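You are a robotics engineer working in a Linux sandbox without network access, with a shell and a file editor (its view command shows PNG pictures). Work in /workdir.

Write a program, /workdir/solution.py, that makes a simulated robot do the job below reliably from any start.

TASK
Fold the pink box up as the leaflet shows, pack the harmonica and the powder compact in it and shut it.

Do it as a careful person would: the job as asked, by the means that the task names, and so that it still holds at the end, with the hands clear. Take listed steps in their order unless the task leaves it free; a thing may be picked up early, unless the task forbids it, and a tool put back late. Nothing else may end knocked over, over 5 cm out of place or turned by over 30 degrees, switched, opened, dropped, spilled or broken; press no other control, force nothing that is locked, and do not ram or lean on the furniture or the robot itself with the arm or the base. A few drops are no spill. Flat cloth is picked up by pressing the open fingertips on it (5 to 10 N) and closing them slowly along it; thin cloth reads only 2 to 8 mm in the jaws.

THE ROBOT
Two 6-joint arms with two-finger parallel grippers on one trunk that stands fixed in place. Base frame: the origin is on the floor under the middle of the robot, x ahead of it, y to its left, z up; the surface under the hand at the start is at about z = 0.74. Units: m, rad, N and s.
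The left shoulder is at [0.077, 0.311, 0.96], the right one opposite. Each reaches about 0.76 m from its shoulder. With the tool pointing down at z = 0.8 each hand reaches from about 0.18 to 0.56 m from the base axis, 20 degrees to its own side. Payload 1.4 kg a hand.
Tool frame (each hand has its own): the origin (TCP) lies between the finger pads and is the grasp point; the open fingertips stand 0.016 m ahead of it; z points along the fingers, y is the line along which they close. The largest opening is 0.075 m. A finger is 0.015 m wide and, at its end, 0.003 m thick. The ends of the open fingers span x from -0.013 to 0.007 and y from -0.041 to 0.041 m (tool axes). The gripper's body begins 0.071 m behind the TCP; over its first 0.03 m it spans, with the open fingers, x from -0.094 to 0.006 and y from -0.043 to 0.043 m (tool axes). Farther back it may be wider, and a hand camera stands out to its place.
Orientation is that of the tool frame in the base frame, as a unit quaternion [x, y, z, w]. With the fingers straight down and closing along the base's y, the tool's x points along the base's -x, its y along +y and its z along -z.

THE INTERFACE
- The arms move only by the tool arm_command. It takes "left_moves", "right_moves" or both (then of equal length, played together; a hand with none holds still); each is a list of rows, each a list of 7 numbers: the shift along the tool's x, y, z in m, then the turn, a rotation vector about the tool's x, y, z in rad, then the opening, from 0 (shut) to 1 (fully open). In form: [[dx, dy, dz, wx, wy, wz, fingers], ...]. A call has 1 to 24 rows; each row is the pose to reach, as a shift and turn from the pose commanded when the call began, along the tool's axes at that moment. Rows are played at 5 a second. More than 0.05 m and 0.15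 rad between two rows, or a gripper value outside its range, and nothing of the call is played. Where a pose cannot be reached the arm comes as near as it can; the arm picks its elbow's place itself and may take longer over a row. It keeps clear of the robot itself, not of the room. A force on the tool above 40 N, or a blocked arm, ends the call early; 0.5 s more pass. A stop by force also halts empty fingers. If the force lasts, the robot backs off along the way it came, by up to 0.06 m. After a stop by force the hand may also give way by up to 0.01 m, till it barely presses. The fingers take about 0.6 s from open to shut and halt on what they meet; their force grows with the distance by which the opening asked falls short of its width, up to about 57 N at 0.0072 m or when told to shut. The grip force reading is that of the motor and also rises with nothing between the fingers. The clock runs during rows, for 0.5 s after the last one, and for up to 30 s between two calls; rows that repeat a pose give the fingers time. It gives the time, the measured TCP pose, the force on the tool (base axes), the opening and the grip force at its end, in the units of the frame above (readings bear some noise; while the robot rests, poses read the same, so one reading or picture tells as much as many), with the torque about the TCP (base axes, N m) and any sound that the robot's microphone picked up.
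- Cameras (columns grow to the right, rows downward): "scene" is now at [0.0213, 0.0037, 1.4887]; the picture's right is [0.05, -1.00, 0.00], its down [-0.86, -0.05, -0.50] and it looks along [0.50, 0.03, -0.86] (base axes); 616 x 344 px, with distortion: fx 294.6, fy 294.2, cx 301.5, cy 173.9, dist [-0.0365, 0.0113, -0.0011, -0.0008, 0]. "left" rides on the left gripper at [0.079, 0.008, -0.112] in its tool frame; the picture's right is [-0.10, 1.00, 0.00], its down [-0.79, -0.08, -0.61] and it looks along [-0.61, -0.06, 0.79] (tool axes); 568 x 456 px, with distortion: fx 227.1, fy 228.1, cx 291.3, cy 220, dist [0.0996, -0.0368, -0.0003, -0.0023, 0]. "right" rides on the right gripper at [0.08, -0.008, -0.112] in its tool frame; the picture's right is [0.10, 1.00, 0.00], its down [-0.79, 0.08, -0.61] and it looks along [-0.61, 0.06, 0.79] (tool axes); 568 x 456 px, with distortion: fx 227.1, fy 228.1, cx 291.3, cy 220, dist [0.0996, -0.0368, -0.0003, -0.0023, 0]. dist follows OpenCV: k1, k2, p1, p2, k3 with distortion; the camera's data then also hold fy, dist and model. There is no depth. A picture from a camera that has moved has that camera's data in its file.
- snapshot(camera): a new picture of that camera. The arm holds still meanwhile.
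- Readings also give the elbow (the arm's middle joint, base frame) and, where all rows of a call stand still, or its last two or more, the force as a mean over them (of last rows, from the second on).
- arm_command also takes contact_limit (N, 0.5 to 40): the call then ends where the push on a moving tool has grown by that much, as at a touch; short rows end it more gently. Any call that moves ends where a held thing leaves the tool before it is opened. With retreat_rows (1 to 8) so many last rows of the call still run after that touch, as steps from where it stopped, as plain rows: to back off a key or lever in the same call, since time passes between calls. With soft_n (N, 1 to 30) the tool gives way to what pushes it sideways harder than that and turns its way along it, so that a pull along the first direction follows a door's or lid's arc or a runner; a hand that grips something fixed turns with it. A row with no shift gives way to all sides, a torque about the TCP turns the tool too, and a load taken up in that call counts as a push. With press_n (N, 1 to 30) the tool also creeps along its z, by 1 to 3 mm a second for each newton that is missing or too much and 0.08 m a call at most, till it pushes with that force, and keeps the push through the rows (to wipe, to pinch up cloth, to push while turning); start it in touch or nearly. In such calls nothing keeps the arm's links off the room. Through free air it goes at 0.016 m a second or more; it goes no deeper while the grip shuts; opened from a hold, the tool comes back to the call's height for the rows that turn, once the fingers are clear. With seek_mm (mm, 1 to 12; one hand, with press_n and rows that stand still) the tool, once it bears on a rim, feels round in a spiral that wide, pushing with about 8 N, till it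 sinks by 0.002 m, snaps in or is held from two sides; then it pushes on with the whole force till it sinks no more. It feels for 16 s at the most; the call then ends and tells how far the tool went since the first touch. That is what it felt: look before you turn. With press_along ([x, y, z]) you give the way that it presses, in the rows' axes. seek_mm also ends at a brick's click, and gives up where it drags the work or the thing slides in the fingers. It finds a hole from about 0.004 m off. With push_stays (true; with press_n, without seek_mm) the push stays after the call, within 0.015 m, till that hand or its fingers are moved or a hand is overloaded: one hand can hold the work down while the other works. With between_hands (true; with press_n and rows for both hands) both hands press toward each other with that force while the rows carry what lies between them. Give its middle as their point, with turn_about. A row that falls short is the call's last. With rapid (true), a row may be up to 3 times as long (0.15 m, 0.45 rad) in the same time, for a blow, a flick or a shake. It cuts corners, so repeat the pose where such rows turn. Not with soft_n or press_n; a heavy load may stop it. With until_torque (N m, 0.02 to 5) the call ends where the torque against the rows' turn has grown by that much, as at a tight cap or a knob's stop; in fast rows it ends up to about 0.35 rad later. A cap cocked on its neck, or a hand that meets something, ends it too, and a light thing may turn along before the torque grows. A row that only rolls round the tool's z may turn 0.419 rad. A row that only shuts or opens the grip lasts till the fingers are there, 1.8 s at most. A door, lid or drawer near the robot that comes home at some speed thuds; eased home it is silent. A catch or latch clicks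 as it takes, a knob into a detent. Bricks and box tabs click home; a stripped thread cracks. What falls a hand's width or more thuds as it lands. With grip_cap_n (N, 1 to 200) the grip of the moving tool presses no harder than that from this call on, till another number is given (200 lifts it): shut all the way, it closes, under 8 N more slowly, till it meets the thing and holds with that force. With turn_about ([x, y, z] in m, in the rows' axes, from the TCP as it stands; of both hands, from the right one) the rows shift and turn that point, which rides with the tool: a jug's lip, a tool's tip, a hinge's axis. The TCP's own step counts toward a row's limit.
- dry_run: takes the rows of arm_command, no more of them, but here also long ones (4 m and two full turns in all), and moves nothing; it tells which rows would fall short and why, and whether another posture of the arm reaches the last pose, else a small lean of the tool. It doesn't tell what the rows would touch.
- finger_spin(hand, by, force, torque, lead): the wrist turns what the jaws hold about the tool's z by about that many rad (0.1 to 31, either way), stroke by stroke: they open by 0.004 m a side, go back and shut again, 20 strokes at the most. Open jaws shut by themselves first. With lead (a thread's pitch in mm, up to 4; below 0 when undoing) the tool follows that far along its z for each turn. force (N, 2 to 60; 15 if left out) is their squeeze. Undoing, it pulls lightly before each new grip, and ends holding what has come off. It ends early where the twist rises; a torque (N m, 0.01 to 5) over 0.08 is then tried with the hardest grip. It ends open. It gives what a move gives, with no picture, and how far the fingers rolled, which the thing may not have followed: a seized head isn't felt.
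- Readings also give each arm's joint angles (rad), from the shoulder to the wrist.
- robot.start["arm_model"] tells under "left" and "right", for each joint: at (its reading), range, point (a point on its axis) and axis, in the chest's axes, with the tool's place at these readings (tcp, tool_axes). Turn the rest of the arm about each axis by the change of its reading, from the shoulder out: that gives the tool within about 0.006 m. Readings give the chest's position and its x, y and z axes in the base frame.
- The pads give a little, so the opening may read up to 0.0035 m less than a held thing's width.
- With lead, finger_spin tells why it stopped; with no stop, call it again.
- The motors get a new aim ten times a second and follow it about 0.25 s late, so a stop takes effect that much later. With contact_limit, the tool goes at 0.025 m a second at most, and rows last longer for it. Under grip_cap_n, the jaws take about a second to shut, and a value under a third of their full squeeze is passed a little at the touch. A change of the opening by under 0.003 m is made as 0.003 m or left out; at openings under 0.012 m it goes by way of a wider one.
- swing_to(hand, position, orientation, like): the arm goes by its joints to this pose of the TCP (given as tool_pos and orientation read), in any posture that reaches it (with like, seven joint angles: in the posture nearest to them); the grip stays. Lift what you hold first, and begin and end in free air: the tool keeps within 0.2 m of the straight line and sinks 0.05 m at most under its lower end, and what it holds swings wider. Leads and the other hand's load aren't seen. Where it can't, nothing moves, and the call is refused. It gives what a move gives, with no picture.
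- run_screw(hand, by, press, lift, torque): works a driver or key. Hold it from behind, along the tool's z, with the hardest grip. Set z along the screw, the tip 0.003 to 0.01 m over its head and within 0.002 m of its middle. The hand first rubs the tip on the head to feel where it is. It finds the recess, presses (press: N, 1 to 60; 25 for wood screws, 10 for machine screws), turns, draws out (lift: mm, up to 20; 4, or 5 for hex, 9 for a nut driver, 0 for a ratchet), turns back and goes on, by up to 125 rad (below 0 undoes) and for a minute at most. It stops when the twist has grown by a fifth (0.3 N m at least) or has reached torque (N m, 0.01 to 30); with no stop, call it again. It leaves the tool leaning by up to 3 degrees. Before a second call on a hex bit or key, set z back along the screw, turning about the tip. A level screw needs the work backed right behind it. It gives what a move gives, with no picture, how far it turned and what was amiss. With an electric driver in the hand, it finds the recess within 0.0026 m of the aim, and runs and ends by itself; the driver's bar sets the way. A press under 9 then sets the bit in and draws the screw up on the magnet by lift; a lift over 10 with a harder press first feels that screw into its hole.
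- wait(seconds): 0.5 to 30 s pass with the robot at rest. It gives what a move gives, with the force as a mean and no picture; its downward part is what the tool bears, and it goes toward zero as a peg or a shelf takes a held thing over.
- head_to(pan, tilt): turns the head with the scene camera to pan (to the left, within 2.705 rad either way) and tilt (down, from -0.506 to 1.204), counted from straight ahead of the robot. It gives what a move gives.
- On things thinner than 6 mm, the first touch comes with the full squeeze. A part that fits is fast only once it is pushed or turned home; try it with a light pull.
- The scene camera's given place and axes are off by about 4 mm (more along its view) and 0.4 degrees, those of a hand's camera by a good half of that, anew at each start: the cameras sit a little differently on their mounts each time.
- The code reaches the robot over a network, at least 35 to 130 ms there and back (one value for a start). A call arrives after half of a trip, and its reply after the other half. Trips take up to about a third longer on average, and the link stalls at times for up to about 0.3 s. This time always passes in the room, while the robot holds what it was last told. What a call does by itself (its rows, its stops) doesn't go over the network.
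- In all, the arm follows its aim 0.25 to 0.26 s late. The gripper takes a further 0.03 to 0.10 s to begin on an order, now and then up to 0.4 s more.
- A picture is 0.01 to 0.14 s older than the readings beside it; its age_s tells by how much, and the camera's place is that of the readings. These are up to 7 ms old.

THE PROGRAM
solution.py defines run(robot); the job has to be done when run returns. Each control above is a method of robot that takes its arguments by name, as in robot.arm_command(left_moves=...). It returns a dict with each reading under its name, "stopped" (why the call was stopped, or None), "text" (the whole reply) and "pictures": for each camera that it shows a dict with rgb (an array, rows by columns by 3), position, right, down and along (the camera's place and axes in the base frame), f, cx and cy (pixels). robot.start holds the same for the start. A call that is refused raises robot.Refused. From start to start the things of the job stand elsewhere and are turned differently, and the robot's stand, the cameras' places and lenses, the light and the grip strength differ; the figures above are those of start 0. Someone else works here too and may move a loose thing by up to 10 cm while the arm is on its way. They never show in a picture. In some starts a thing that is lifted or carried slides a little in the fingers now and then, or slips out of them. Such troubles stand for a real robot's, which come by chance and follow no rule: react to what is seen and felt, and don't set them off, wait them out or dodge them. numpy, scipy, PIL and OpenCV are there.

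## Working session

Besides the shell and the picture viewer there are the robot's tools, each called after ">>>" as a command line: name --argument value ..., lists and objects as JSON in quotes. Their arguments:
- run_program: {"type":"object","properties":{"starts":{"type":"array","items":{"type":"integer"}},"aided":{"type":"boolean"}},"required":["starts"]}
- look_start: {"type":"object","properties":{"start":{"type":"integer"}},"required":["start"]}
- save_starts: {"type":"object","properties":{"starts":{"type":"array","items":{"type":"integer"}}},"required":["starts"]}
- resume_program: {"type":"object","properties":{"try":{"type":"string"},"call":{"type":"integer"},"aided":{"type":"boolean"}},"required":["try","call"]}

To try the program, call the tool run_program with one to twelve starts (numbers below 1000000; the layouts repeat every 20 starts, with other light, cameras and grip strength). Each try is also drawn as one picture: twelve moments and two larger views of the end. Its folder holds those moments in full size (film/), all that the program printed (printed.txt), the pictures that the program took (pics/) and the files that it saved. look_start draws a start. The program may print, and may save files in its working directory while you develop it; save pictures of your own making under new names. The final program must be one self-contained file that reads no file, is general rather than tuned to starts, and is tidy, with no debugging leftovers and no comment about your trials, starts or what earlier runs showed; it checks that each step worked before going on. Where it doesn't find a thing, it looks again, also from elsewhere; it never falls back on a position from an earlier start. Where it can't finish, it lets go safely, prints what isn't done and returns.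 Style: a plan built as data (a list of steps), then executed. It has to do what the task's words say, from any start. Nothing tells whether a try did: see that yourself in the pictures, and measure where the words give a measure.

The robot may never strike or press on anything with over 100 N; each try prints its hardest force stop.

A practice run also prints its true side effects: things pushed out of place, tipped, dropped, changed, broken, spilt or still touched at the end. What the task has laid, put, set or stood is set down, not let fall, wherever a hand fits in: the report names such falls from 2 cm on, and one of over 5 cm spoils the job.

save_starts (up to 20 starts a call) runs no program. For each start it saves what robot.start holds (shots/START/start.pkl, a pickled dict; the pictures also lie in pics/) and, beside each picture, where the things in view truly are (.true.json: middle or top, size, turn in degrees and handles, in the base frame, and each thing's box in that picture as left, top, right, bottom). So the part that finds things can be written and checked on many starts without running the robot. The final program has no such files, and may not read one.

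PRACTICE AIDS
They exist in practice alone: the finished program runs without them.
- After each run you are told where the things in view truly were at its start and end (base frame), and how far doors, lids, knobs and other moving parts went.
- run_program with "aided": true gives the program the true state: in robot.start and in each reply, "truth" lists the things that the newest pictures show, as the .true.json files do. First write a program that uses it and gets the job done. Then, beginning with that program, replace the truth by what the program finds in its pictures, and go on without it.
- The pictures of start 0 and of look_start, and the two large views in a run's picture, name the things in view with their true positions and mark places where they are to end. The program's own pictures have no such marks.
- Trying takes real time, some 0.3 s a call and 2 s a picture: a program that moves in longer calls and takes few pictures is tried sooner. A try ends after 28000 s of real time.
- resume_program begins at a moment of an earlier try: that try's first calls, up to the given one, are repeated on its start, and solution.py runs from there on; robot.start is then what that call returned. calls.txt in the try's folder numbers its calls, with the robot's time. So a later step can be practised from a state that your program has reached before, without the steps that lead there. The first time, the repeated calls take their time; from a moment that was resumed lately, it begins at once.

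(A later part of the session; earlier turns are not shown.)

```bash
cd /workdir; cat src/e_belief.py src/f_hands.py src/g_job.py
```

```text
# ---------------------------------------------------------------- what the robot believes

def state_layout():
    """Name -> slice of the estimated state, and each part's first uncertainty (m, rad; folds in degrees)."""
    flaw = np.r_[np.radians([1.5, 2.5, 2.5, 2.5, 2, 2]), [0.007] * 3, np.radians([0.5, 0.5])]
    parts = {"box": [0.02, 0.02, 0.1], "folds": [0.01] * len(CREASES), "slack": np.radians([0.15] * 6),
             "left": flaw, "right": flaw,
             "left camera": [0.002, 0.002, 0.005] + [0.005] * 3,
             "right camera": [0.002, 0.002, 0.005] + [0.005] * 3,
             "scene camera": [0.004, 0.004, 0.008] + [0.007] * 3}
    ends = np.cumsum([len(part) for part in parts.values()])
    return ({name: slice(end - len(part), end) for (name, part), end in zip(parts.items(), ends)},
            np.concatenate(list(parts.values())))


PART, FIRST_SIGMA = state_layout()
FOLD = {name: PART["folds"].start + i for i, name in enumerate(CREASES)}


class Belief:
    """A Gaussian estimate of the box's place and folds, and of the errors of the arms and cameras."""

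    def __init__(self, start):
        self.arms = {hand: Arm(start, hand) for hand in HANDS}
        self.mean, self.cov = np.zeros(len(FIRST_SIGMA)), np.diag(FIRST_SIGMA ** 2)
        self.mounts = {}
        for hand in HANDS:
            R = Rotation.from_quat(start[hand + "_orientation"]).as_matrix()
            axes, place = View(start["pictures"][hand]).place
            self.mounts[hand] = (R.T @ axes, R.T @ (place - start[hand + "_tool_pos"]))

    def flaw(self, hand):
        return self.mean[PART[hand]]

    def box(self, state=None):
        x, y, yaw = (self.mean if state is None else state)[PART["box"]]
        return turn(UP, yaw), np.array([x, y, TABLE])

    def angles(self, state=None):
        return dict(zip(CREASES, (self.mean if state is None else state)[PART["folds"]]))

    def reset(self, index, value, sigma):
        """Forgets what was known about a part of the state."""
        self.mean[index] = value
        self.cov[index, :] = 0
        self.cov[:, index] = 0
        self.loosen(index, sigma)

    def loosen(self, index, sigma):
        index = np.arange(len(self.mean))[index]
        self.cov[index, index] += np.square(sigma)

    def mounted(self, camera, place, state):
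        """A camera's axes and place, corrected for how it sits on its mount."""
        error = state[PART[camera + " camera"]]
        return place[0] @ from_rotvec(error[3:]), place[1] + place[0] @ error[:3]

    def camera(self, camera, view, q, state):
        """Where the camera truly was, in the base frame, when it took the view."""
        if camera == "scene":
            return self.mounted(camera, view.place, state)
        R, place = self.arms[camera].pose(q + state[PART["slack"]], state[PART[camera]])
        axes, offset = self.mounted(camera, self.mounts[camera], state)
        return R @ axes, place + R @ offset

    def model(self, camera, view, q):
        def in_camera(state):
            axes, place = self.camera(camera, view, q, state)
            B, centre = self.box(state)
            R, t = axes.T @ B, axes.T @ (centre - place) * 1000
            angles = self.angles(state)
            return {name: (R @ r, R @ s + t) for name, (r, s) in panel_poses(angles).items()}, angles
        return in_camera

    def see(self, camera, view, q, widest):
        """Takes in a view of the box, whose outline is sought within so many pixels. False if it does not fit."""
        self.reset(PART["slack"], 0, FIRST_SIGMA[PART["slack"]])
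        reaches = [reach for reach in (32, 24, 16, 10, 6, 4, 3, 3) if reach <= widest]
        mean, cov, agree, sought = view.fit(self.model(camera, view, q), self.mean, self.cov, reaches)
        self.quality = (len(agree), sought)
        if len(agree) < max(25, 0.3 * sought):
            return False
        self.mean, self.cov = mean, cov
        return True

    def evidence(self, camera, view, q, folds):
        """From -1 to 1: how well a view bears out the believed folds, as against these."""
        other = self.mean.copy()
        other[[FOLD[name] for name in folds]] = list(folds.values())
        believed, rival = (view.draw_box(*self.model(camera, view, q)(state), scale=1)[0] for state in (self.mean, other))
        votes = (believed - rival) * view.card_or_wood()
        return votes.sum() / max(abs(votes).sum(), 30)

    def see_fingertips(self, hand, views):
        """Corrects a hand camera's mount by where the open fingertips show in its pictures."""
        bright = np.median([view.bright for view in views], 0).astype(np.float32)
        for side in (-1, 1):
            def pixel(state):
                axes, offset = self.mounted(hand, self.mounts[hand], state)
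                return views[0].pixels((np.array([6, side * 38.6, 16]) - offset * 1000) @ axes)

            found = dark_tip(bright, pixel(self.mean))
            if found is not None:
                steps = 1e-3 * FIRST_SIGMA
                slope = np.array([pixel(self.mean + e) - pixel(self.mean) for e in np.diag(steps)]).T / steps
                gain = self.cov @ slope.T @ np.linalg.inv(slope @ self.cov @ slope.T + 0.4 ** 2 * np.eye(2))
                self.mean = self.mean + gain @ (found - pixel(self.mean))
                self.cov = self.cov - gain @ slope @ self.cov

    def search_box(self, view):
        """Seeks the box all over the table in a scene picture, by its silhouette. True if it is there."""
        place = self.camera("scene", view, None, self.mean)
        signs = view.from_above(view.card_or_wood(), place)
        state, best = self.mean.copy(), (0, None)
        model = self.model("scene", view, None)
        for turns in (np.arange(-np.pi, np.pi, 0.12), np.arange(-0.1, 0.11, 0.025)):
            state[PART["box"]] = centre = (0.38, 0, 0) if best[1] is None else best[1]
            best = (0, None)
            for yaw in centre[2] + turns:
                state[PART["box"].stop - 1] = yaw
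                shape = (view.from_above(view.draw_box(*model(state), scale=1)[0], place) > 0.5).astype(np.uint8)
                pattern = 2.0 * shape - cv2.dilate(shape, np.ones((9, 9)))
                scores = cv2.matchTemplate(np.pad(signs, 70), pattern.astype(np.float32), cv2.TM_CCORR)
                shift = (np.array(np.unravel_index(scores.argmax(), scores.shape)) - 70) * MAP_CELL
                score = scores.max() / max(abs(pattern).sum(), 1)
                if score > best[0]:
                    best = (score, (*(centre[:2] + shift), yaw))
            if best[0] < 0.35:
                return False
        self.reset(PART["box"], best[1], FIRST_SIGMA[PART["box"]])
        return True

# ---------------------------------------------------------------- moving the hands

WIDE = 75.0
TIP = 16.0
# A hand that is commanded farther ahead of its place than this (m) is taken for blocked.
LONGEST_LEAD = 0.1


class Trouble(Exception):
    """A step did not work."""


@dataclass(frozen=True)
class Pose:
    """Where a hand is to be, in box axes and mm: its `point` (tool axes) is at `at` and pushes with `push` (N)."""
    at: tuple
    axes: np.ndarray
    gap: float = WIDE
    point: tuple = (0, 0, TIP)
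    push: tuple = (0, 0, 0)

    def but(self, **changes):
        return replace(self, **changes)

    def shifted(self, shift):
        return self.but(at=np.add(self.at, shift), push=(0, 0, 0))

    def toward(self, other, share):
        def mix(a, b):
            return np.multiply(a, 1 - share) + np.multiply(b, share)
        return Pose(mix(self.at, other.at), self.axes @ from_rotvec(share * to_rotvec(self.axes.T @ other.axes)),
                    mix(self.gap, other.gap), mix(self.point, other.point), mix(self.push, other.push))


class Hands:
    """Drives the arms, making up for their flaws, their softness and their joints' friction."""

    def __init__(self, robot, belief):
        self.robot, self.belief, self.arms = robot, belief, belief.arms
        self.reading, self.clicks = robot.start, 0
        self.aim, self.goal, self.load, self.way, self.trim = {}, {}, {}, {}, {}
        self.opening = {hand: min(WIDE, self.gap(hand)) for hand in HANDS}
        self.parking = {hand: arm.solve_afresh(np.diag([-1.0, 1, -1]), np.array([0.3, SIDE[hand] * 0.36, 0.99]))[0]
                        for hand, arm in self.arms.items()}
        for hand in HANDS:
            self.start_from_reading(hand)

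    def read_pose(self, hand):
        return (Rotation.from_quat(self.reading[hand + "_orientation"]).as_matrix(),
                np.array(self.reading[hand + "_tool_pos"]))

    def start_from_reading(self, hand):
        self.aim[hand], self.goal[hand] = self.read_pose(hand), self.joints(hand)
        self.load[hand], self.way[hand], self.trim[hand] = np.zeros((3, 6))

    def joints(self, hand):
        return np.array(self.reading[hand + "_joint angles"])[JOINTS]

    def gap(self, hand):
        return self.reading[hand + "_finger_gap"] * 1000

    def pose(self, hand, point=(0, 0, TIP), q=None):
        """The pose that a hand has, or has at the joint readings q."""
        R, place = self.arms[hand].pose(self.joints(hand) if q is None else q, self.belief.flaw(hand))
        B, centre = self.belief.box()
        return Pose(B.T @ ((place - centre) * 1000 + R @ point), B.T @ R, self.opening[hand], point)

    def solve(self, hand, pose, seed=None):
        """Joint readings for a pose, the joint torques of its push, and the miss in mm."""
        B, centre = self.belief.box()
        R, arm, flaw = B @ pose.axes, self.arms[hand], self.belief.flaw(hand)
        lever = R @ pose.point / 1000
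        place = centre + B @ pose.at / 1000 - lever
        q, miss = arm.solve_afresh(R, place, flaw) if seed is None else arm.solve(R, place, seed, flaw)
        force = B @ pose.push
        return q, arm.chain(q)[2].T @ np.r_[force, np.cross(lever, force)], miss * 1000

    def command(self, hand):
        """The pose to command so that a hand reaches its goal and pushes with its load."""
        arm, goal = self.arms[hand], self.goal[hand]
        lead = self.load[hand] / STIFFNESS + FRICTION_LAG * self.way[hand] + self.trim[hand]
        lead = lead * LONGEST_LEAD / max(np.linalg.norm(arm.pose(goal + lead)[1] - arm.pose(goal)[1]), LONGEST_LEAD)
        return (*arm.pose(np.clip(goal + lead, arm.low + 0.01, arm.high - 0.01)), self.opening[hand])

    def play(self, hand, path, **options):
        """Runs a path of (joint readings, joint torques, opening in mm)."""
        queue = []
        for q, load, gap in path:
            self.way[hand] = np.clip(self.way[hand] + (q - self.goal[hand]) / 0.002, -1, 1)
            self.goal[hand], self.load[hand], self.opening[hand] = q, load, float(np.clip(gap, 0, WIDE))
            queue.append(self.command(hand))
        self.send(hand, queue, **options)

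    def send(self, hand, queue, **options):
        """Commands a queue of (axes, place, opening). Any stop makes both arms forget what they were told."""
        while queue:
            R, place = last = self.aim[hand]
            part = []
            while queue and len(part) < 24:
                twist, shift = to_rotvec(last[0].T @ queue[0][0]), queue[0][1] - last[1]
                count = int(max(np.linalg.norm(shift) / 0.047, np.linalg.norm(twist) / 0.143)) + 1
                last = (last[0] @ from_rotvec(twist / count), last[1] + shift / count)
                part.append((*last, queue[0][2] if count > 1 else queue.pop(0)[2]))
            rows = [[*map(float, R.T @ (at - place)), *map(float, to_rotvec(R.T @ axes)), gap / WIDE]
                    for axes, at, gap in part]
            self.reading = self.robot.arm_command(**{hand + "_moves": rows}, **options)
            stopped = self.reading["stopped"] or "out of reach" in self.reading["text"] and "a pose is out of reach"
            self.aim[hand] = last
            self.clicks += "".join(re.findall("heard:.*", self.reading["text"])).count("click")
            if stopped and "left the tool" in stopped:
                self.aim = {each: self.read_pose(each) for each in HANDS}
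                if self.load[OTHER[hand]].any():
                    self.send(OTHER[hand], [self.command(OTHER[hand])])
                row = re.search(r"row (\d+)", stopped)
                queue = part[min(int(row[1]) if row else 0, len(part) - 1):] + queue
            elif stopped:
                for each in HANDS if self.reading["stopped"] else (hand,):
                    self.start_from_reading(each)
                raise Trouble(f"the {hand} arm was stopped: {stopped}")

    def move(self, hand, *poses, mm=25, degrees=7, rest=0, **options):
        """Goes straight from pose to pose, by at most so many mm and degrees a row, and rests for so many rows."""
        q, load, path = self.goal[hand], self.load[hand], []
        last = self.pose(hand, poses[0].point, q)
        for pose in poses:
            last = last.but(push=pose.push) if pose is poses[0] else last
            count = 1 + int(max(np.linalg.norm(np.subtract(pose.at, last.at)) / mm, abs(pose.gap - last.gap) / 20,
                                np.degrees(np.linalg.norm(to_rotvec(last.axes.T @ pose.axes))) / degrees,
                                abs(self.solve(hand, pose.but(at=last.at, axes=last.axes), q)[1] - load).max() / 2))
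            before = load
            for share in np.arange(1, count + 1) / count:
                between = last.toward(pose, share)
                q, load, miss = self.solve(hand, between, q)
                if miss > 15:
                    raise Trouble(f"a pose is out of the {hand} arm's reach")
                load = before + (load - before) * share if pose is poses[0] else load
                path.append((q, load, between.gap))
            last = pose
        self.play(hand, path + path[-1:] * rest, **options)

    def swing(self, hand, q, gap):
        """Goes by the joints, through free air."""
        count = 2 + int(abs(q - self.goal[hand]).max() / 0.11)
        self.trim[hand] = self.trim[hand] / 2
        self.play(hand, [(step, np.zeros(6), gap) for step in np.linspace(self.goal[hand], q, count + 1)[1:]])

    def travel(self, hand, pose):
        q, _, miss = self.solve(hand, pose)
        if miss > 15:
            raise Trouble(f"a pose is out of the {hand} arm's reach")
        self.swing(hand, q, pose.gap)

    def learn_trim(self, hand):
        """After a slow move through free air, lets the next moves make up for what this one missed."""
        self.trim[hand] = self.trim[hand] + 0.5 * np.clip(self.goal[hand] - self.joints(hand), -0.01, 0.01)

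    def park(self, hand):
        if abs(self.parking[hand] - self.goal[hand]).max() > 0.05:
            self.swing(hand, self.parking[hand], self.opening[hand])

# ---------------------------------------------------------------- looking

U, V = np.eye(3)[:2]
# Poses from which a left hand looks at the flat blank: its shift from the blank's middle (m),
# its lean away from the arm's foot and to its left, and its roll (degrees).
SURVEY = [((0.0, 0.09, 0.14), 0, 0, 0), ((0.07, 0.02, 0.07), 35, 0, 55), ((-0.03, 0.03, 0.07), 0, -30, 50),
          ((0.0, 0.0, 0.05), 0, 0, -10), ((0.03, 0.10, 0.07), 10, 25, -40), ((0.0, 0.06, 0.06), -5, -15, -70)]


def leaning(direction, degrees):
    """Points down, leant by so many degrees toward a level direction."""
    return np.sin(np.radians(degrees)) * unit(direction) - np.cos(np.radians(degrees)) * UP


class Job:
    """The robot, what it believes, and its ways to look."""

    def __init__(self, robot):
        self.robot = robot
        self.belief = Belief(robot.start)
        self.hands = Hands(robot, self.belief)
        self.hold = self.work_place = self.sight = None

    def snap(self, camera):
        """Takes a picture. The last sight is kept as (camera, view, the arm's joint readings)."""
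        view = View(self.robot.snapshot(camera=camera)["pictures"][camera])
        self.sight = (camera, view, None if camera == "scene" else self.hands.joints(camera))
        return view

    def viewpoint(self):
        return self.belief.camera(*self.sight, self.belief.mean)

    def look(self, camera, widest=10):
        """Updates the belief from a new picture. False if the picture does not fit it."""
        self.snap(camera)
        return self.belief.see(*self.sight, widest)

    def check(self, camera):
        """Looks at a box that may have slid a little; from the head, if a hand's camera makes nothing of it."""
        self.belief.loosen(PART["box"], (0.008, 0.008, 0.05))
        if not (self.look(camera, 16) or self.look("scene", 10)):
            raise Trouble("the box is not where it was")

    def expect(self, name, angle, sigma=3):
        self.belief.reset(FOLD[name], angle, sigma)

    def angle(self, name):
        return self.belief.mean[FOLD[name]]

    def on_table(self, at, axes, **more):
        """A hand's pose from a place (m) and axes in the base frame."""
        B, centre = self.belief.box()
        return Pose(B.T @ (at - centre) * 1000, B.T @ axes, **more)


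def head_views(job):
    """Pictures of the table from the head, turned anew for each, with the arms out of the way."""
    for hand in HANDS:
        job.hands.park(hand)
    for pan, tilt in ((0, 1.1), (0.35, 1.0), (-0.35, 1.0)):
        if not np.allclose(job.hands.reading["head pan, tilt"], (pan, tilt), atol=0.02):
            job.hands.reading = job.robot.head_to(pan=pan, tilt=tilt)
        yield job.snap("scene")


def find_box(job):
    if not any(job.belief.search_box(view) and job.belief.see(*job.sight, 6) for view in head_views(job)):
        raise Trouble("the box is not to be seen")


def calibrate(job, hand):
    """Learns an arm's flaws and its camera's mount by looking at the flat blank from several sides."""
    side, views, good = SIDE[hand], [], 0
    for shift, out, across, roll in SURVEY:
        at = np.r_[np.clip(job.belief.box()[1][:2], (0.33, -0.03), (0.37, 0.03)), TABLE] + np.multiply(shift, (1, side, 1))
        ahead = unit((at - job.belief.arms[hand].points[0]) * (1, 1, 0))
        left = np.cross(UP, ahead)
        z = np.tan(np.radians(out)) * ahead + side * np.tan(np.radians(across)) * left - UP
        axes = frame(z, left) @ turn(UP, side * np.radians(roll))
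        job.hands.travel(hand, job.on_table(at, axes))
        good += job.look(hand, 32 if good < 2 else 16)
        views.append(job.sight[1])
    job.belief.see_fingertips(hand, views)
    job.hands.park(hand)
    if good < 4:
        raise Trouble(f"the {hand} camera does not see the blank")
```

```bash
cd /workdir; cat src/h_fold.py
```

```text
# ---------------------------------------------------------------- folding

FINGER = 3.0
BITE = 13.0


def crease_keeps(bend):
    """The angle to which a crease springs back from its sharpest bend."""
    return max(0.0, 0.57 * (bend - 12.5))


def touch_down(job, hand, pose, above=12):
    """Lowers a hand gently onto its place and then builds up the pose's push."""
    job.hands.move(hand, pose.shifted(above * UP), mm=14)
    job.hands.learn_trim(hand)
    job.hands.move(hand, pose.shifted(-UP), pose, mm=4)


def way_to(job, goal):
    """The shift (box axes, mm) and the turn (rad) that take the box to (x, y, yaw)."""
    B, centre = job.belief.box()
    return B.T @ (np.r_[goal[:2], TABLE] - centre) * 1000, (goal[2] - job.belief.mean[2] + np.pi) % (2 * np.pi) - np.pi


def is_at(job, goal, mm=7, radians=0.06):
    shift, twist = way_to(job, goal)
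    return np.linalg.norm(shift) < mm and abs(twist) < radians


def drag(job, hand):
    """Slides the box to its work place, with the open fingertips pressed on the card that lies behind the tray."""
    grip = Pose((0, 106 if job.angle("back ear+") < 45 else 180, CARD), frame(-UP, U), push=-9 * UP)
    for _ in range(5):
        if is_at(job, job.work_place):
            return
        shift, twist = way_to(job, job.work_place)
        end = grip.but(at=turn(UP, twist) @ grip.at + shift, axes=turn(UP, twist) @ grip.axes)
        pull = grip.push + 5.5 * unit(end.at - grip.at)
        job.hands.travel(hand, grip.shifted(90 * UP))
        job.check(hand)
        touch_down(job, hand, grip)
        job.hands.move(hand, grip.but(push=pull), end.but(push=pull), mm=6, degrees=2, rest=1)
        reached = job.hands.pose(hand)
        job.hands.move(hand, reached.but(push=grip.push), reached, reached.shifted(70 * UP))
        job.belief.reset(PART["box"], job.work_place, (0.015, 0.015, 0.15))
        if not job.look(hand, 32):
            find_box(job)
    raise Trouble("the box does not slide to where it can be worked on")


class Crease:
    """The crease of a panel whose parent lies flat, as a hand that closes its jaws along `jaws` works it."""

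    def __init__(self, name, along, jaws):
        (u, v), (du, dv) = PANELS[name][1:3]
        self.name, self.out, self.jaws = name, np.array([du, dv, 0.0]), np.array(jaws, float)
        self.hinge = np.array([u, along, CARD / 2] if du else [along, v, CARD / 2])
        self.width = max(np.dot(corner - self.hinge[:2], (du, dv)) for corner in PANELS[name][3][0])
        self.outer = np.sign(np.dot(self.jaws, self.out))

    def axes(self, tilt):
        return frame(leaning(self.out, tilt), self.jaws)

    def on_outside(self, angle, radius):
        """A point on the panel's outer face when it stands at this angle."""
        return self.hinge + radius * leaning(self.out, 90 + angle) + CARD / 2 * leaning(self.out, angle)

    def hover(self, angle=0):
        """Open jaws over the panel, from where the hand's camera sees it."""
        return self.astride(-3, WIDE, 12).shifted((45 + 0.6 * angle) * UP)

    def astride(self, tilt, gap, inset, press=0.0):
        """The inner fingertip presses on the card, so far inside the crease."""
        return Pose(self.hinge - inset * self.out + CARD / 2 * UP, self.axes(tilt), gap,
                    (0, -self.outer * (gap / 2 + FINGER), TIP), -press * UP)

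    def by_edge(self, angle, press=0.0, gap=None):
        """The panel's edge lies a little way up the outer pad; the inner fingertip lies on its face."""
        slant = np.radians(min(angle, 90))
        if gap is None:
            gap = min(WIDE, BITE / np.tan(slant) + CARD / np.sin(slant))
        return Pose(self.on_outside(angle, self.width), self.axes(max(angle - 90, 0)), gap,
                    (0, self.outer * gap / 2, TIP - BITE), -press * UP)

    def on_face(self, angle, tilt, gap, press):
        """The outer fingertip presses on the outer face of a panel that is bent over."""
        return Pose(self.on_outside(angle, self.width - BITE), self.axes(tilt), gap,
                    (0, self.outer * gap / 2, TIP), press * leaning(-self.out, 0.5 * (180 - angle)))


def pry_up(job, hand, crease):
    """Pins the card with one fingertip, grips the lying panel's edge with the other pad and tilts the hand.

    Each stroke starts from what the crease kept of the last. True once two have held."""
    gap, press, tilt, strokes = 67.5, 27, 23, 0
    inset = gap + FINGER - crease.width
    tilted = crease.astride(tilt, gap - 6, inset - 3, press)
    for _ in range(4):
        touch_down(job, hand, crease.astride(-3, WIDE, inset, press))
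        job.hands.move(hand, crease.astride(-3, gap, inset, press).but(gap=gap - 9), rest=3, grip_cap_n=18)
        where(job, hand, 'grip')
        job.hands.move(hand, tilted.but(gap=gap - 20), degrees=6)
        where(job, hand, 'tilt', tilted.point); peek(job)
        strokes += job.hands.reading[hand + "_grip_force"] > 3
        job.hands.move(hand, tilted.but(gap=WIDE, push=-12 * UP), rest=1, grip_cap_n=200)
        job.hands.move(hand, crease.astride(tilt, WIDE, inset), crease.astride(tilt / 2, WIDE, inset).shifted(12 * UP))
        if strokes == 2:
            break
    job.hands.move(hand, crease.hover())
    job.expect(crease.name, 9.5 * strokes, 3)
    return strokes == 2


def pinch_up(job, hand, crease, top):
    """Shuts the jaws on a raised panel, which stands it up, and bends it on to `top`. True if they hold it."""
    angle = job.angle(crease.name)
    touch_down(job, hand, crease.by_edge(angle, gap=WIDE).shifted(8 * crease.out), above=25)
    poses = [crease.by_edge(a, 6) for a in (angle, 30, 40, 50, 65, 90, top) if a >= angle]
    job.hands.move(hand, *[pose.but(gap=max(pose.gap - 5, 0)) for pose in poses], mm=6, degrees=5, rest=1)
    return job.hands.gap(hand) > 0.8


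# How a bent panel is pressed down: its angle, the hand's tilt, the jaws' gap and the push.
PRESS_SIDE = ((136, 44, 0, 19.5), (141, 42, 14, 22), (149, 20, 26, 24.5), (157, 4, 28, 26))
PRESS_WING = ((130, 38, 0, 8), (139, 34, 14, 9), (156, 16, 26, 10), (176, 2, 28, 18))
PRESS_FLAP = ((134, 40, 0, 4), (134, 36, 14, 3))


def press_flat(job, hand, crease, pressing):
    """Bends a raised panel over, presses it down and lets it rise again slowly."""
    held, bend = pinch_up(job, hand, crease, pressing[0][0] - 4), pressing[-1][0]
    kept = crease_keeps(bend) + 5
    for row in pressing:
        job.hands.move(hand, crease.on_face(*row), mm=6, degrees=4, rest=1)
    peek(job)
    job.hands.move(hand, *[crease.on_face(a, 0, 28, 0) for a in np.linspace(bend - 12, kept - 16, 5)], mm=10)
    job.hands.move(hand, job.hands.pose(hand).shifted(35 * UP), crease.hover(kept))
    job.expect(crease.name, kept if held else 10, 3 if held else 10)
    for name in CREASES:
        if held and PANELS[name][0] == crease.name:
            job.expect(name, -17)
    return held


def fold_lying(job, hand, crease, pressing):
    """Folds a panel that lies on the table: pries it up, then presses it flat so that it stays upright."""
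    job.hands.travel(hand, crease.hover().shifted(60 * UP))
    job.hands.move(hand, crease.hover())
    job.check(hand)
    raised = False
    for _ in range(6):
        folded = raised and press_flat(job, hand, crease, pressing)
        raised = not raised and pry_up(job, hand, crease)
        job.check(hand)
        if folded: print('   evidence %.2f' % job.belief.evidence(*job.sight, {crease.name: 15}))
        if folded:
            job.hands.move(hand, job.hands.pose(hand).shifted(40 * UP))
            return
    raise Trouble(f"the {crease.name} panel does not stay up")


def lift_edge(job, hand, crease):
    """Pries a lying panel up a little, so that a finger gets under its edge."""
    job.hands.travel(hand, crease.hover().shifted(70 * UP))
    job.hands.move(hand, crease.hover())
    for _ in range(3):
        job.check(hand)
        if pry_up(job, hand, crease):
            job.check(hand)
            job.hands.move(hand, job.hands.pose(hand).shifted(50 * UP))
            return
    raise Trouble(f"the {crease.name} panel does not come off the table")


def on_panel(angles, name, spot, pointing, face, gap=0.0, press=0.0):
    """Fingertips at a spot of a panel, pointing along it, with the tool's y out of its inner (1) or outer (-1) face."""
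    R, t = panel_poses(angles)[name]
    return Pose(R @ (*spot, CARD / 2) + t, R @ frame((*pointing, 0), face * UP), gap, push=-press * UP)


def back_off(pose, mm):
    return pose.shifted(-mm * pose.axes[:, 2])


def pin(job, hand, spot, axes):
    """Holds the card down on the table with the shut fingertips."""
    pose = Pose((*spot, CARD), axes, 0, push=-22 * UP)
    job.hands.travel(hand, pose.shifted(110 * UP))
    touch_down(job, hand, pose)


def fold_ear(job, hand, name, face, slant):
    """Pinches an ear from above and twists it well past its place."""
    side, (u, v), (_, dv), _ = PANELS[name]
    s, stands, splay, top = np.sign(u), job.angle(side), job.angle(name), 163

    def grip(ear, wall=88, gap=0.0):
        return on_panel({**job.belief.angles(), side: wall, name: ear}, name, (s * 123, v + dv * 38), (-s, dv * slant), face, gap)

    def around(ear):
        return grip(ear, gap=45).but(at=grip(ear, stands).at)

    job.hands.travel(hand, around(splay / 2).shifted(85 * UP))
    job.hands.move(hand, around(splay / 2).shifted(40 * UP))
    job.check(hand)
    job.hands.move(hand, around(splay / 2), mm=14)
    job.hands.move(hand, grip(0), mm=4, rest=1)
    job.hands.move(hand, *[grip(ear) for ear in np.linspace(0, top, 7)[1:]], rest=1)
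    held = job.hands.gap(hand) > 0.8
    kept = crease_keeps(top)
    job.hands.move(hand, grip(110), grip(kept), around(kept), around(kept).shifted(85 * UP), mm=14)
    if not held:
        raise Trouble(f"the {name} slipped from the jaws")
    job.expect(name, kept)
    job.check(hand)


def flatten_ear(job, hand, name):
    """Sweeps a back ear round with one finger and squeezes it against its side wall, so that it stays square."""
    side, (u, v), _, _ = PANELS[name]
    s, height = np.sign(u), 36
    root = s * (81.5 + height / np.tan(np.radians(job.angle(side))))

    def finger(inward, behind, gap, push=(0, 0)):
        return Pose((root - s * inward, v + behind, height), frame(leaning(-V, 14), U), gap, (0, -s * gap / 2, TIP),
                    (-s * push[0], push[1], 0))

    job.hands.travel(hand, finger(-32, 44, 0).shifted(90 * UP))
    job.hands.move(hand, finger(-32, 44, 0).shifted(45 * UP))
    job.check(hand)
    job.hands.move(hand, finger(-32, 44, 0), finger(-8, 44, 0), finger(10, 42, 0, (2.5, -1)), finger(32, 30, 0, (1.5, -2)),
                   finger(34, 26, 48, (1, -2.3)), finger(33, 0, 43, (0, -2.5)), finger(25, -26, 29, (0, -1.5)), mm=10)
    shut = finger(0, -28, 0).but(at=(s * 80, v - 28, height))
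    job.hands.move(hand, shut, mm=4, rest=2)
    held = job.hands.gap(hand) > 4
    job.hands.move(hand, finger(16, -28, 18), finger(38, -12, 41), finger(40, 12, 48), finger(40, 12, 60).shifted(40 * UP),
                   finger(40, -40, 60).shifted(40 * UP), finger(40, -40, 60), mm=12)
    job.hands.move(hand, finger(50, -40, 44, (2, 0)), mm=4, rest=1)
    job.hands.move(hand, finger(40, -40, 66), finger(40, -40, 66).shifted(70 * UP), mm=12)
    if not held:
        raise Trouble(f"the {name} slipped from the finger")
    job.expect(name, crease_keeps(175))
    job.expect(side, 87)
    job.check(hand)


def side_grip(job, wall, gap=0.0, press=0.0):
    return on_panel({**job.belief.angles(), "side+": wall}, "side+", (122, 30), (-1, -0.85), -1, gap, press)


def hold_side(job, hand):
    """Pinches the far side wall, as it leans, and presses the box onto the table."""
    around = side_grip(job, 87, 70)
    job.hands.travel(hand, around.shifted(90 * UP))
    job.hands.move(hand, around.shifted(40 * UP))
    job.check(hand)
    job.hands.move(hand, around, mm=14)
    job.hands.move(hand, side_grip(job, 87), rest=2)
    if job.hands.gap(hand) < 0.8:
        raise Trouble("the jaws missed the side wall")
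    job.hands.move(hand, side_grip(job, 90.5, 0, 16))


def let_go(job, hand):
    """Takes a hand's push off, opens jaws that hold something, lifts the hand clear and parks it."""
    pose = job.hands.pose(hand)
    rise = (125 - pose.at[2]) * UP
    if rise[2] > 10:
        holding = job.hands.gap(hand) > pose.gap + 0.8
        free = pose.but(gap=job.hands.gap(hand) + 32) if holding else pose
        job.hands.move(hand, pose, free, rest=1, grip_cap_n=200)
        job.hands.move(hand, free.shifted(0.6 * rise), free.shifted(rise + 30 * SIDE[hand] * V))
    job.hands.park(hand)


ALONG_FRONT = -38


def raise_front(job, hand):
    """Pinches the pried inner wall and carries the front wall up by it, with little bend between the two."""
    def grip(front, bend, gap=0.0):
        angles = {**job.belief.angles(), "front": front, "rim": 0.15 * bend, "inner": 0.85 * bend}
        return on_panel(angles, "inner", (ALONG_FRONT, -200 + BITE), (0, 1), 1, gap)

    def under_edge(front, bend, gap):
        pose = grip(front, bend)
        return Pose(back_off(pose, BITE).at, slanted, gap, (0, -gap / 2 - CARD / 2, TIP - BITE - 2))

    slanted = frame(leaning(V, 42), V)
    outside = Pose((ALONG_FRONT, -210, 2), slanted, 40, (0, -20, TIP))
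    job.hands.travel(hand, outside.shifted(110 * UP))
    job.hands.move(hand, outside.shifted(50 * UP))
    job.check(hand)
    touch_down(job, hand, outside)
    job.hands.move(hand, outside.shifted(19 * V), under_edge(1, 24, 30), under_edge(5, 32, 12), grip(10, 38), mm=6, rest=1)
    where(job, hand, 'pinch'); peek(job)
    job.hands.move(hand, *[grip(front, 40 - 0.25 * front) for front in (24, 38, 52, 66, 78)], mm=10, rest=1)
    held = job.hands.gap(hand) > 0.8
    where(job, hand, 'lift'); peek(job)
    job.hands.move(hand, grip(60, 20), grip(40, 20), grip(40, 20, 36), back_off(grip(40, 20, 36), 35), mm=12)
    peek(job)
    if not held:
        raise Trouble("the jaws missed the inner wall")


def on_inner_wall(front, rim, inner, reach, tilt, gap, ahead, down):
    """The leading fingertip on the inner wall's outer face, `reach` beyond its crease, pushing ahead and down."""
    R, t = panel_poses({**dict.fromkeys(CREASES, 0), "front": front, "rim": rim, "inner": inner})["inner"]
    return Pose(R @ (ALONG_FRONT, -142.5 - reach, 0) + t, frame(leaning(V, tilt), V), gap,
                (0, gap / 2 + FINGER / 2, TIP), ahead * V - down * UP)


# The inner wall is pushed close to its crease, so that the narrow rim bends first.
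ROLL = [(50, 3, 20, 19, 45, 50, 1.5, 0), (65, 3, 24, 19, 45, 50, 2, 0), (80, 4, 26, 18, 45, 44, 2.5, 0.5),
        (90, 8, 34, 16, 48, 36, 5, 4.5), (90, 22, 41, 15, 48, 30, 5, 8), (90, 48, 41, 15, 36, 25, 4, 10),
        (90, 72, 42, 16, 24, 23, 4, 10), (90, 90, 45, 20, 10, 23, 4, 8), (90, 90, 56, 32, 2, 26, 3, 5),
        (90, 90, 62, 45, 0, 30, 3, 4), (90, 90, 65, 56, 0, 32, 3, 3)]


def roll_in(job, hand):
    """Pushes the front wall upright, rolls the inner wall in over the ears and squeezes it home."""
    start = on_inner_wall(38, 2, 18, 19, 45, 50, 0, 0)
    job.hands.move(hand, start.shifted((0, -55, 45)), start.shifted((0, -35, 0)), start.shifted((0, -8, 0)), mm=14)
    for row in ROLL:
        pose = on_inner_wall(*row)
        job.hands.move(hand, pose, mm=8)
        if row[1] > 60: where(job, hand, 'roll', pose.point); peek(job)
    home = Pose((ALONG_FRONT, -73, 9), pose.axes, 0)
    job.hands.move(hand, pose.but(push=(0, 0, 0)), home.but(gap=8), home, mm=4, rest=3); where(job, hand, 'squeeze'); peek(job)
    if not 6 < job.hands.gap(hand) < 12:
        raise Trouble("the inner wall does not go home")
    for name, angle in (("front", 90), ("rim", 85), ("inner", 95)):
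        job.expect(name, angle, 0.5)


def seat_tabs(job, hand):
    """Presses on the front wall's rim, till the inner wall's two tabs have clicked into the floor."""
    for along in (-10, 40, -40):
        rim = Pose((along, -71.5, 63), frame(leaning(V, 10), U), 0)
        job.hands.travel(hand, rim.shifted(70 * UP))
        job.check(hand)
        touch_down(job, hand, rim.but(push=-8 * UP))
        job.hands.move(hand, rim.but(push=-22 * UP), rest=1)
        job.hands.move(hand, rim, rim.shifted(70 * UP))
        if job.hands.clicks >= 2:
            return
    raise Trouble("the tabs do not click home")
```

```bash
cd /workdir; cat src/i_lid.py src/j_things.py src/k_plan.py
```

```text
# ---------------------------------------------------------------- the lid

def front_grip(gap=0.0, press=0.0):
    """Astride the double front wall; the push bears on the floor of the box."""
    return Pose((30, -33, 28), frame(-UP, V), gap, (0, 40, TIP), -press * UP)


def hold_front(job, hand):
    """Pinches the double front wall and presses the box onto the table."""
    around = front_grip(gap=50)
    job.hands.travel(hand, around.shifted(120 * UP))
    job.hands.move(hand, around.shifted(60 * UP))
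    job.check(hand)
    job.hands.move(hand, around, mm=14)
    job.hands.move(hand, front_grip(), rest=2)
    if not 6 < job.hands.gap(hand) < 13:
        raise Trouble("the jaws missed the front wall")
    if not is_at(job, job.work_place, 12):
        slide_held(job, hand)
    job.hands.move(hand, job.hands.pose(hand, front_grip().point, job.hands.goal[hand]).but(push=-18 * UP))


def slide_held(job, hand):
    """Slides the box to its work place by the wall that a hand holds."""
    grip = job.hands.pose(hand, front_grip().point).but(gap=0)
    shift, twist = way_to(job, job.work_place)
    end = grip.but(at=turn(UP, twist) @ grip.at + shift, axes=turn(UP, twist) @ grip.axes)
    job.hands.move(hand, grip, end, mm=10, degrees=2.5, rest=1)
    job.belief.reset(PART["box"], job.work_place, (0.01, 0.01, 0.08))
    if not job.look("scene", 16):
        raise Trouble("the box did not follow the hand")


def raise_lid(job, hand):
    """Lifts the back wall and the lid by a wing, which turns between the lightly shut jaws."""
    def grip(back, gap=0.0, lift=0.0):
        angles = {**job.belief.angles(), "back": back, "lid": 0.03 * back, "wing-": 97}
        slant = np.radians(0.95 * back)
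        pose = on_panel(angles, "wing-", (-115, 205), (np.cos(slant), -np.sin(slant)), 1, gap)
        return pose.but(push=lift * leaning(-V, 165 - back))

    job.hands.travel(hand, grip(0, 40).shifted(80 * UP))
    job.hands.move(hand, grip(0, 40).shifted(35 * UP))
    job.check(hand)
    job.hands.move(hand, grip(0, 40), mm=14)
    job.hands.move(hand, grip(0), rest=4, grip_cap_n=16)
    where(job, hand, 'pinch'); peek(job)
    job.hands.move(hand, *[grip(back, 0, 2.5) for back in range(0, 65, 16)], mm=14, rest=1)
    held = job.hands.gap(hand) > 0.8
    where(job, hand, 'lift'); peek(job)
    job.hands.move(hand, grip(50, 0, 1), grip(32), mm=14)
    job.hands.move(hand, grip(32, 30), back_off(grip(32, 30), 70), mm=14, grip_cap_n=200)
    if not held:
        raise Trouble("the wing slipped from the jaws")
    job.expect("back", 24, 6)
    job.hands.park(hand)
    job.check("scene")


def on_lid(back, lid, lean, ahead=0.0, down=0.0):
    """The shut fingertips on the lid's outer face, pushing toward the front and down."""
    R, t = panel_poses({**dict.fromkeys(CREASES, 0), "back": back, "lid": lid})["lid"]
    return Pose(R @ (15, 246, -1.5) + t, frame(leaning(-V, lean), V), 0, push=-ahead * V - down * UP)


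def tip_lid(job, hand):
    """Pushes the back wall upright and the lid over, till the wings are about to go in."""
    def at_edge(back, lean, clear=0.0):
        R, t = panel_poses({**dict.fromkeys(CREASES, 0), "back": back})["lid"]
        return Pose(R @ (15, 282 + clear, 0) + t, frame(leaning(-V, lean), V), 0, (0, -10, TIP - 22))

    back = job.angle("back")
    job.hands.travel(hand, at_edge(back, 22, 35).shifted(80 * UP))
    job.hands.move(hand, at_edge(back, 22, 0).shifted(35 * V), at_edge(back, 30), mm=14)
    where(job, hand, 'start'); peek(job)
    job.hands.move(hand, at_edge(back + 12, 38), at_edge(45, 48), mm=14)
    where(job, hand, 'edge'); peek(job)
    job.hands.move(hand, on_lid(60, 3, 55, 0.8, -0.5), on_lid(75, 4, 55, 1.2, -0.3), on_lid(90, 9, 55, 1.6, 0),
                   on_lid(90, 20, 52, 1.8, 0.3), on_lid(90, 28, 50, 1.6, 0.5), mm=14, rest=1)
    where(job, hand, 'tip'); peek(job)


def brace(lean, gap, height, ahead=1.3):
    """The outer fingertip against the front wall, the inner one clear of it."""
    return Pose((30, -78, height), frame(leaning(V, lean), V), gap, (0, -gap / 2, TIP), ahead * V)


def shut_lid(job, hand):
    """Lowers the lid while the other hand braces the box and tucks the flap in, and presses it home."""
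    hands, helper, braced = job.hands, OTHER[hand], brace(55, 27, 47)
    hands.move(helper, brace(0, 10, 28).but(gap=0))
    hands.move(helper, brace(0, 10, 28), brace(0, 22, 34), brace(10, 27, 45), braced, mm=6, degrees=5)
    where(job, helper, 'brace', braced.point); peek(job)
    halfway = on_lid(90, 50, 48, 1.6, 2)
    hands.move(hand, on_lid(90, 37, 50, 2.1, 1.6), halfway, mm=6, rest=1); where(job, hand, 'down'); peek(job)
    sag = hands.pose(hand).at - halfway.at
    slid = (hands.pose(helper, braced.point).at - braced.at) * V

    def lowered(lid, lean, ahead, down):
        pose = on_lid(90, lid, lean, ahead, down)
        return pose.but(at=pose.at + slid - sag * UP)

    tuck = Pose(slid + (25, -55, 90), braced.axes, 0, push=1.5 * V)
    hands.move(hand, lowered(56, 47, 1.2, 2.2), mm=6)
    hands.move(helper, back_off(braced, 44), tuck.shifted(-50 * V), mm=10)
    hands.move(hand, lowered(64, 46, 1.1, 2.4), mm=6, rest=1); where(job, hand, 'down'); peek(job)
    hands.move(helper, tuck, mm=5, rest=1); where(job, helper, 'tuck'); peek(job)
    hands.move(hand, lowered(69, 45, 1.3, 2.7), mm=5); peek(job)
    hands.move(helper, tuck.but(at=tuck.at - (0, 3, 14)), mm=5); where(job, helper, 'tuck'); peek(job)
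    hands.move(hand, lowered(76, 44, 1.5, 3), mm=5, rest=1); where(job, hand, 'down'); peek(job)
    hands.move(helper, tuck.shifted((0, -55, 0))); peek(job)
    hands.move(hand, lowered(88, 40, 1.5, 4), mm=5, rest=1); where(job, hand, 'down'); peek(job)
    hands.move(hand, on_lid(90, 90, 40, 2, 12), rest=2); where(job, hand, 'press'); peek(job)
    hands.move(hand, on_lid(90, 90, 40), on_lid(90, 90, 40).shifted(60 * UP), mm=8); peek(job)
    hands.park(helper)
    hands.park(hand)
    job.hold = None
    for name, angle, sigma in (("back", 88, 2), ("lid", 88, 8), ("flap", 88, 1)):
        job.expect(name, angle, sigma)
    job.belief.loosen(PART["box"], (0.008, 0.015, 0.05))
    job.check("scene")
    print('   evidence %.2f' % job.belief.evidence(*job.sight, {"lid": 68}), job.angle("lid"), job.angle("back"))


# ---------------------------------------------------------------- the things to pack

FINE_CELL = 0.0015


def harmonica_regions(along, across):
    return (along < 43) & (across < 10), (along < 68) & (across < 32) & ((along > 50) | (across > 15))


def compact_regions(along, across):
    radius = np.hypot(along, across)
    return (radius > 16) & (radius < 24), (radius > 29) & (radius < 46)


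def mean_over(image, region):
    """The mean of an image over a region, for each place of the region within it."""
    return cv2.matchTemplate(image, (region / region.sum()).astype(np.float32), cv2.TM_CCORR)


@dataclass(frozen=True)
class Thing:
    """A thing to pack: its size (mm), how it looks, the hand that takes it and its berth in the box.

    `mark` maps its top's colour in a view; `regions` gives where that colour is and the ground around it."""
    name: str
    length: float
    width: float
    height: float
    mark: object
    regions: object
    hand: str
    berth: tuple
    berth_axes: np.ndarray

    @property
    def round(self):
        return self.length == self.width

    def seek(self, view, camera, centre, half, floor=0.0):
        """Its (x, y, yaw) within a rectangle, or None; camera is the true place of the view's camera."""
        points = level_grid(centre, np.add(half, 0.072), FINE_CELL, (floor + self.height) / 1000)
        marks = view.from_above(self.mark(view), camera, points)
        ground = view.from_above(abs(view.card_or_wood()), camera, points) * (1 - marks)
        x, y = np.mgrid[-47:48, -47:48] * FINE_CELL * 1000

        def match(yaw):
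            along, across = np.cos(yaw) * x + np.sin(yaw) * y, np.cos(yaw) * y - np.sin(yaw) * x
            top, around = self.regions(abs(along), abs(across))
            free = np.minimum(mean_over(ground, around & (across > 0)), mean_over(ground, around & (across < 0)))
            scores = gaussian_filter(mean_over(marks, top) * free, 1.0)
            i, j = np.unravel_index(scores.argmax(), scores.shape)
            return scores[i, j], *points[i + 47, j + 47, :2], yaw

        best = match(0.0)
        for turns in () if self.round else (np.arange(0.15, np.pi, 0.15), np.arange(-0.12, 0.13, 0.03)):
            best = max(best, *map(match, best[3] + turns))
        Thing.score = best[0]
        return np.array(best[1:]) if best[0] > 0.45 else None


HARMONICA = Thing("harmonica", 102, 27, 19, View.steel, harmonica_regions, "left", (0, 29), frame(leaning(U, 11), V))
COMPACT = Thing("powder compact", 56, 56, 17, View.enamel, compact_regions, "right", (0, -25), frame(leaning(V, 9), -U))
THINGS = (HARMONICA, COMPACT)
# How high over the ground the fingertips hold a thing (mm), and how hard (N).
GRIP_HEIGHT, GRIP_FORCE = 4.5, 24


def locate(job, thing):
    for view in head_views(job):
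        place = thing.seek(view, job.viewpoint(), (0.45, 0.03), (0.27, 0.44))
        if place is not None:
            return place
    raise Trouble(f"the {thing.name} is not to be seen")


def grasp(job, thing, place, spare=0.0):
    """The jaws about a thing at (x, y, yaw), so many mm wider than it, leant as far as the arm's reach asks."""
    point = np.r_[place[:2], TABLE]
    out = (point - job.belief.arms[thing.hand].points[0]) * (1, 1, 0)
    left = np.cross(UP, unit(out))
    jaws = left if thing.round else turn(UP, place[2])[:, 1]
    axes = frame(leaning(out, max(215 * (np.linalg.norm(out) - 0.46), 0)), jaws * np.sign(jaws @ left))
    gap = min(thing.width + spare, WIDE)
    return job.on_table(point + (GRIP_HEIGHT + gap / 2 * abs(axes[2, 1])) / 1000 * UP, axes, gap=gap, point=(-2, 0, TIP))


def check_held(job, thing):
    if not thing.width - 7 < job.hands.gap(thing.hand) < thing.width + 7:
        raise Trouble(f"the {thing.name} is not in the jaws")


def take(job, thing, height):
    """Looks at a thing from close by, till it is right under the hand, grips it and lifts it so high."""
    hands, hand, place = job.hands, thing.hand, locate(job, thing)
    hands.travel(hand, grasp(job, thing, place, 50).shifted(120 * UP))
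    for _ in range(4):
        hands.travel(hand, grasp(job, thing, place, 50).shifted(65 * UP))
        before, place = place, thing.seek(job.snap(hand), job.viewpoint(), place[:2], (0.11, 0.11))
        print('   seen', thing.name, '%.2f' % Thing.score, None if place is None else (place - before) * (1000, 1000, 57.3))
        if place is None:
            raise Trouble(f"the {thing.name} is not where it was")
        if np.linalg.norm(place[:2] - before[:2]) < 0.02:
            break
    around, grip = grasp(job, thing, place, 32), grasp(job, thing, place).but(gap=0)
    hands.move(hand, around.shifted(24 * UP), mm=14)
    hands.learn_trim(hand)
    hands.move(hand, around, mm=6)
    hands.move(hand, grip.but(gap=thing.width + 4), grip, rest=3, grip_cap_n=GRIP_FORCE)
    where(job, hand, 'grip', grip.point)
    check_held(job, thing)
    hands.move(hand, grip.shifted(height * UP), mm=14)
    check_held(job, thing)


def set_down(job, thing, pose):
    """Lowers a held thing till it lies, lets go of it and takes the hand up."""
    hands, hand, pose = job.hands, thing.hand, pose.but(gap=0)
    hands.move(hand, pose.shifted(16 * UP), mm=14)
    hands.learn_trim(hand)
    check_held(job, thing)
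    hands.move(hand, pose.but(push=-1.5 * UP), mm=4, rest=1)
    where(job, hand, 'down', pose.point)
    free = pose.but(gap=thing.width + 14)
    hands.move(hand, free.but(gap=thing.width), free, rest=2, grip_cap_n=200)
    hands.move(hand, free.shifted(30 * UP), free.shifted(95 * UP), mm=14)


def is_packed(job, thing):
    """Whether the head sees a thing on the box's floor, out of the way of the wings and the flap."""
    B, centre = job.belief.box()
    for view in head_views(job):
        place = thing.seek(view, job.viewpoint(), centre[:2], (0.07, 0.07), CARD)
        print('   packed?', '%.2f' % Thing.score, None if place is None else B.T @ (np.r_[place[:2], TABLE] - centre) * 1000)
        if place is not None:
            half = (thing.length - thing.width) / 2 * B.T @ turn(UP, place[2])[:, 0]
            extent = abs(B.T @ (np.r_[place[:2], TABLE] - centre) * 1000 - 2 * V) + abs(half) + thing.width / 2
            return extent[0] < 70 and extent[1] < 62
    return False


def pack(job, thing):
    berth = Pose((*thing.berth, CARD + GRIP_HEIGHT), thing.berth_axes, 0, (-2, 0, TIP))
    take(job, thing, 92)
    job.hands.travel(thing.hand, berth.shifted(88 * UP))
    check_held(job, thing)
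    job.check(thing.hand)
    set_down(job, thing, berth)
    job.hands.park(thing.hand)
    job.check("scene")
    if not is_packed(job, thing):
        raise Trouble(f"the {thing.name} does not lie in the box")


# ---------------------------------------------------------------- room to work

def map_cells(points):
    """Column and row, in the map of the table, of points in the base frame."""
    return ((points[..., :2] - MAP_POINTS[0, 0, :2]) / MAP_CELL)[..., ::-1]


def clearance(taken):
    """The distance in mm from each cell of a map to the nearest taken one."""
    return cv2.distanceTransform((taken == 0).astype(np.uint8), cv2.DIST_L2, 5) * MAP_CELL * 1000


def clutter_map(job):
    """The cells in which the last picture shows something else than table or card."""
    view = job.sight[1]
    other = view.from_above(view.card_or_wood() == 0, job.viewpoint()) > 0.5
    return cv2.morphologyEx(other.astype(np.uint8), cv2.MORPH_OPEN, np.ones((4, 4)))


def middle_of_table(job):
    """The y halfway between whatever stands to the left and to the right of the box."""
    x, y = MAP_POINTS[:, 0, 0], MAP_POINTS[0, :, 1]
    blocked = median_filter(clutter_map(job)[(x > 0.48) & (x < 0.62)].mean(0), 25) > 0.55
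    centre = job.belief.mean[1]
    return (y[blocked & (y > centre)].min(initial=0.5) + y[blocked & (y < centre)].max(initial=-0.5)) / 2


def swept_map(job, goal):
    """The cells that the box covers at a goal, and those that it crosses on its way there."""
    start, covers = job.belief.mean[PART["box"]], []
    for share in np.linspace(0, 1, 9):
        x, y, yaw = start + share * np.r_[goal[:2] - start[:2], way_to(job, goal)[1]]
        covers.append(np.zeros(MAP_POINTS.shape[:2], np.uint8))
        for name, (R, t) in panel_poses(job.belief.angles()).items():
            corners = (np.pad(PANELS[name][3][0], ((0, 0), (0, 1))) @ R.T + t) @ turn(UP, yaw).T / 1000 + (x, y, 0)
            cv2.fillConvexPoly(covers[-1], np.round(map_cells(corners)).astype(np.int32), 1)
    return covers[-1] | (np.max(covers, 0) & (clearance(covers[0]) > 6))


def free_spot(job, thing, place):
    """Where to put a thing that is in the way of the box's next move; None if it may stay."""
    def room(distances, spots):
        half = (thing.length - thing.width) / 2000 * np.stack([np.cos(spots[:, 2]), np.sin(spots[:, 2])], 1)
        return np.min([map_coordinates(distances, map_cells(spots[:, :2] + k * half).T[::-1], order=1)
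                       for k in (-1, 0, 1)], 0) - thing.width / 2

    from_box = clearance(swept_map(job, job.work_place))
    if room(from_box, place[None])[0] > 18:
        return None
    clutter = clutter_map(job) & (np.linalg.norm(MAP_POINTS[..., :2] - place[:2], axis=2) > thing.length / 2000 + 0.02)
    spots = np.array([(*point[:2], yaw) for point in level_grid(place[:2], (0.16, 0.16), 0.008).reshape(-1, 3)
                      for yaw in np.radians([0, 45, 90, 135])])
    reach = np.linalg.norm(spots[:, :2] - job.belief.arms[thing.hand].points[0][:2], axis=1)
    lack = np.maximum(28 - room(from_box, spots), 0) + 0.6 * np.maximum(45 - room(clearance(clutter), spots), 0)
    cost = lack + 400 * np.maximum(reach - 0.55, 0) + 50 * np.linalg.norm(spots[:, :2] - place[:2], axis=1)
    return spots[np.argmin(cost + 1000 * (spots[:, 0] < 0.45))]


def make_room(job, x, beside, limits, yaw):
    """Chooses the box's next work place, so far beside the table's middle, and sets aside what is in its way."""
    next(head_views(job))
    job.work_place = np.array([x, np.clip(middle_of_table(job) + beside, *limits), np.radians(yaw)])
    print('   middle %.0f' % (middle_of_table(job) * 1000))
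    for thing in THINGS:
        for _ in range(3):
            place = locate(job, thing)
            spot = free_spot(job, thing, place)
            if spot is None:
                break
            print('   aside', thing.name, place * (1000, 1000, 57.3), spot * (1000, 1000, 57.3))
            take(job, thing, 16)
            set_down(job, thing, grasp(job, thing, spot))


# ---------------------------------------------------------------- the plan

@dataclass(frozen=True, eq=False)
class Step:
    """A function with its arguments, and the step by which the other hand holds the box meanwhile."""
    goal: str
    work: object
    arguments: tuple = ()
    hold: object = None


PIN_FRONT = Step("pin the front wall", pin, ("right", (0, -118), frame(leaning(V, 26), V)))
PIN_LID = Step("pin the lid", pin, ("left", (35, 255), frame(-UP, V)))
PIN_FRONT_AGAIN = Step("pin the front wall", pin, ("right", (-10, -124), frame(leaning(V, 24), V)))
HOLD_SIDE = Step("hold the far side", hold_side, ("left",))
HOLD_FRONT = Step("hold the front wall", hold_front, ("right",))

PLAN = [
    Step("find the box", find_box),
    Step("calibrate the left arm", calibrate, ("left",)),
    Step("calibrate the right arm", calibrate, ("right",)),
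    Step("make room for the blank", make_room, (0.370, -0.03, (-0.045, 0.04), 20)),
    Step("slide the blank into reach", drag, ("left",)),
    Step("fold the near side up", fold_lying, ("left", Crease("side-", 40, U), PRESS_SIDE), PIN_FRONT),
    Step("fold the far side up", fold_lying, ("left", Crease("side+", 45, U), PRESS_SIDE), PIN_FRONT),
    Step("lift the inner wall's edge", lift_edge, ("right", Crease("inner", -20, V))),
    Step("fold the far front ear in", fold_ear, ("right", "front ear+", 1, -0.25), PIN_LID),
    Step("fold the near front ear in", fold_ear, ("right", "front ear-", 1, -0.2), PIN_LID),
    Step("fold the near back ear in", flatten_ear, ("left", "back ear-"), PIN_FRONT_AGAIN),
    Step("fold the far back ear in", flatten_ear, ("left", "back ear+"), PIN_FRONT_AGAIN),
    Step("fold the front wall up", raise_front, ("right",), HOLD_SIDE),
    Step("roll the inner wall in", roll_in, ("right",), HOLD_SIDE),
    Step("press the tabs home", seat_tabs, ("right",)),
    Step("make room for the lid", make_room, (0.372, -0.09, (-0.11, 0.0), -5)),
    Step("fold the near wing", fold_lying, ("left", Crease("wing-", 226, U), PRESS_WING), HOLD_FRONT),
    Step("fold the far wing", fold_lying, ("left", Crease("wing+", 226, U), PRESS_WING), HOLD_FRONT),
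    Step("fold the flap", fold_lying, ("left", Crease("flap", -40, V), PRESS_FLAP), HOLD_FRONT),
    Step("raise the back wall and the lid", raise_lid, ("left",), HOLD_FRONT),
    Step("pack the harmonica", pack, (HARMONICA,)),
    Step("pack the powder compact", pack, (COMPACT,)),
    Step("tip the lid over", tip_lid, ("left",), HOLD_FRONT),
    Step("shut the lid", shut_lid, ("left",), HOLD_FRONT),
]


def change_hold(job, hold):
    """Frees both hands, the working one first, and takes a new hold on the box, unless it is the same."""
    if hold is not job.hold or hold is None:
        holder = job.hold.arguments[0] if job.hold else "left"
        job.hold = None
        for hand in (OTHER[holder], holder):
            let_go(job, hand)
        if hold:
            hold.work(job, *hold.arguments)
            job.hold = hold
```

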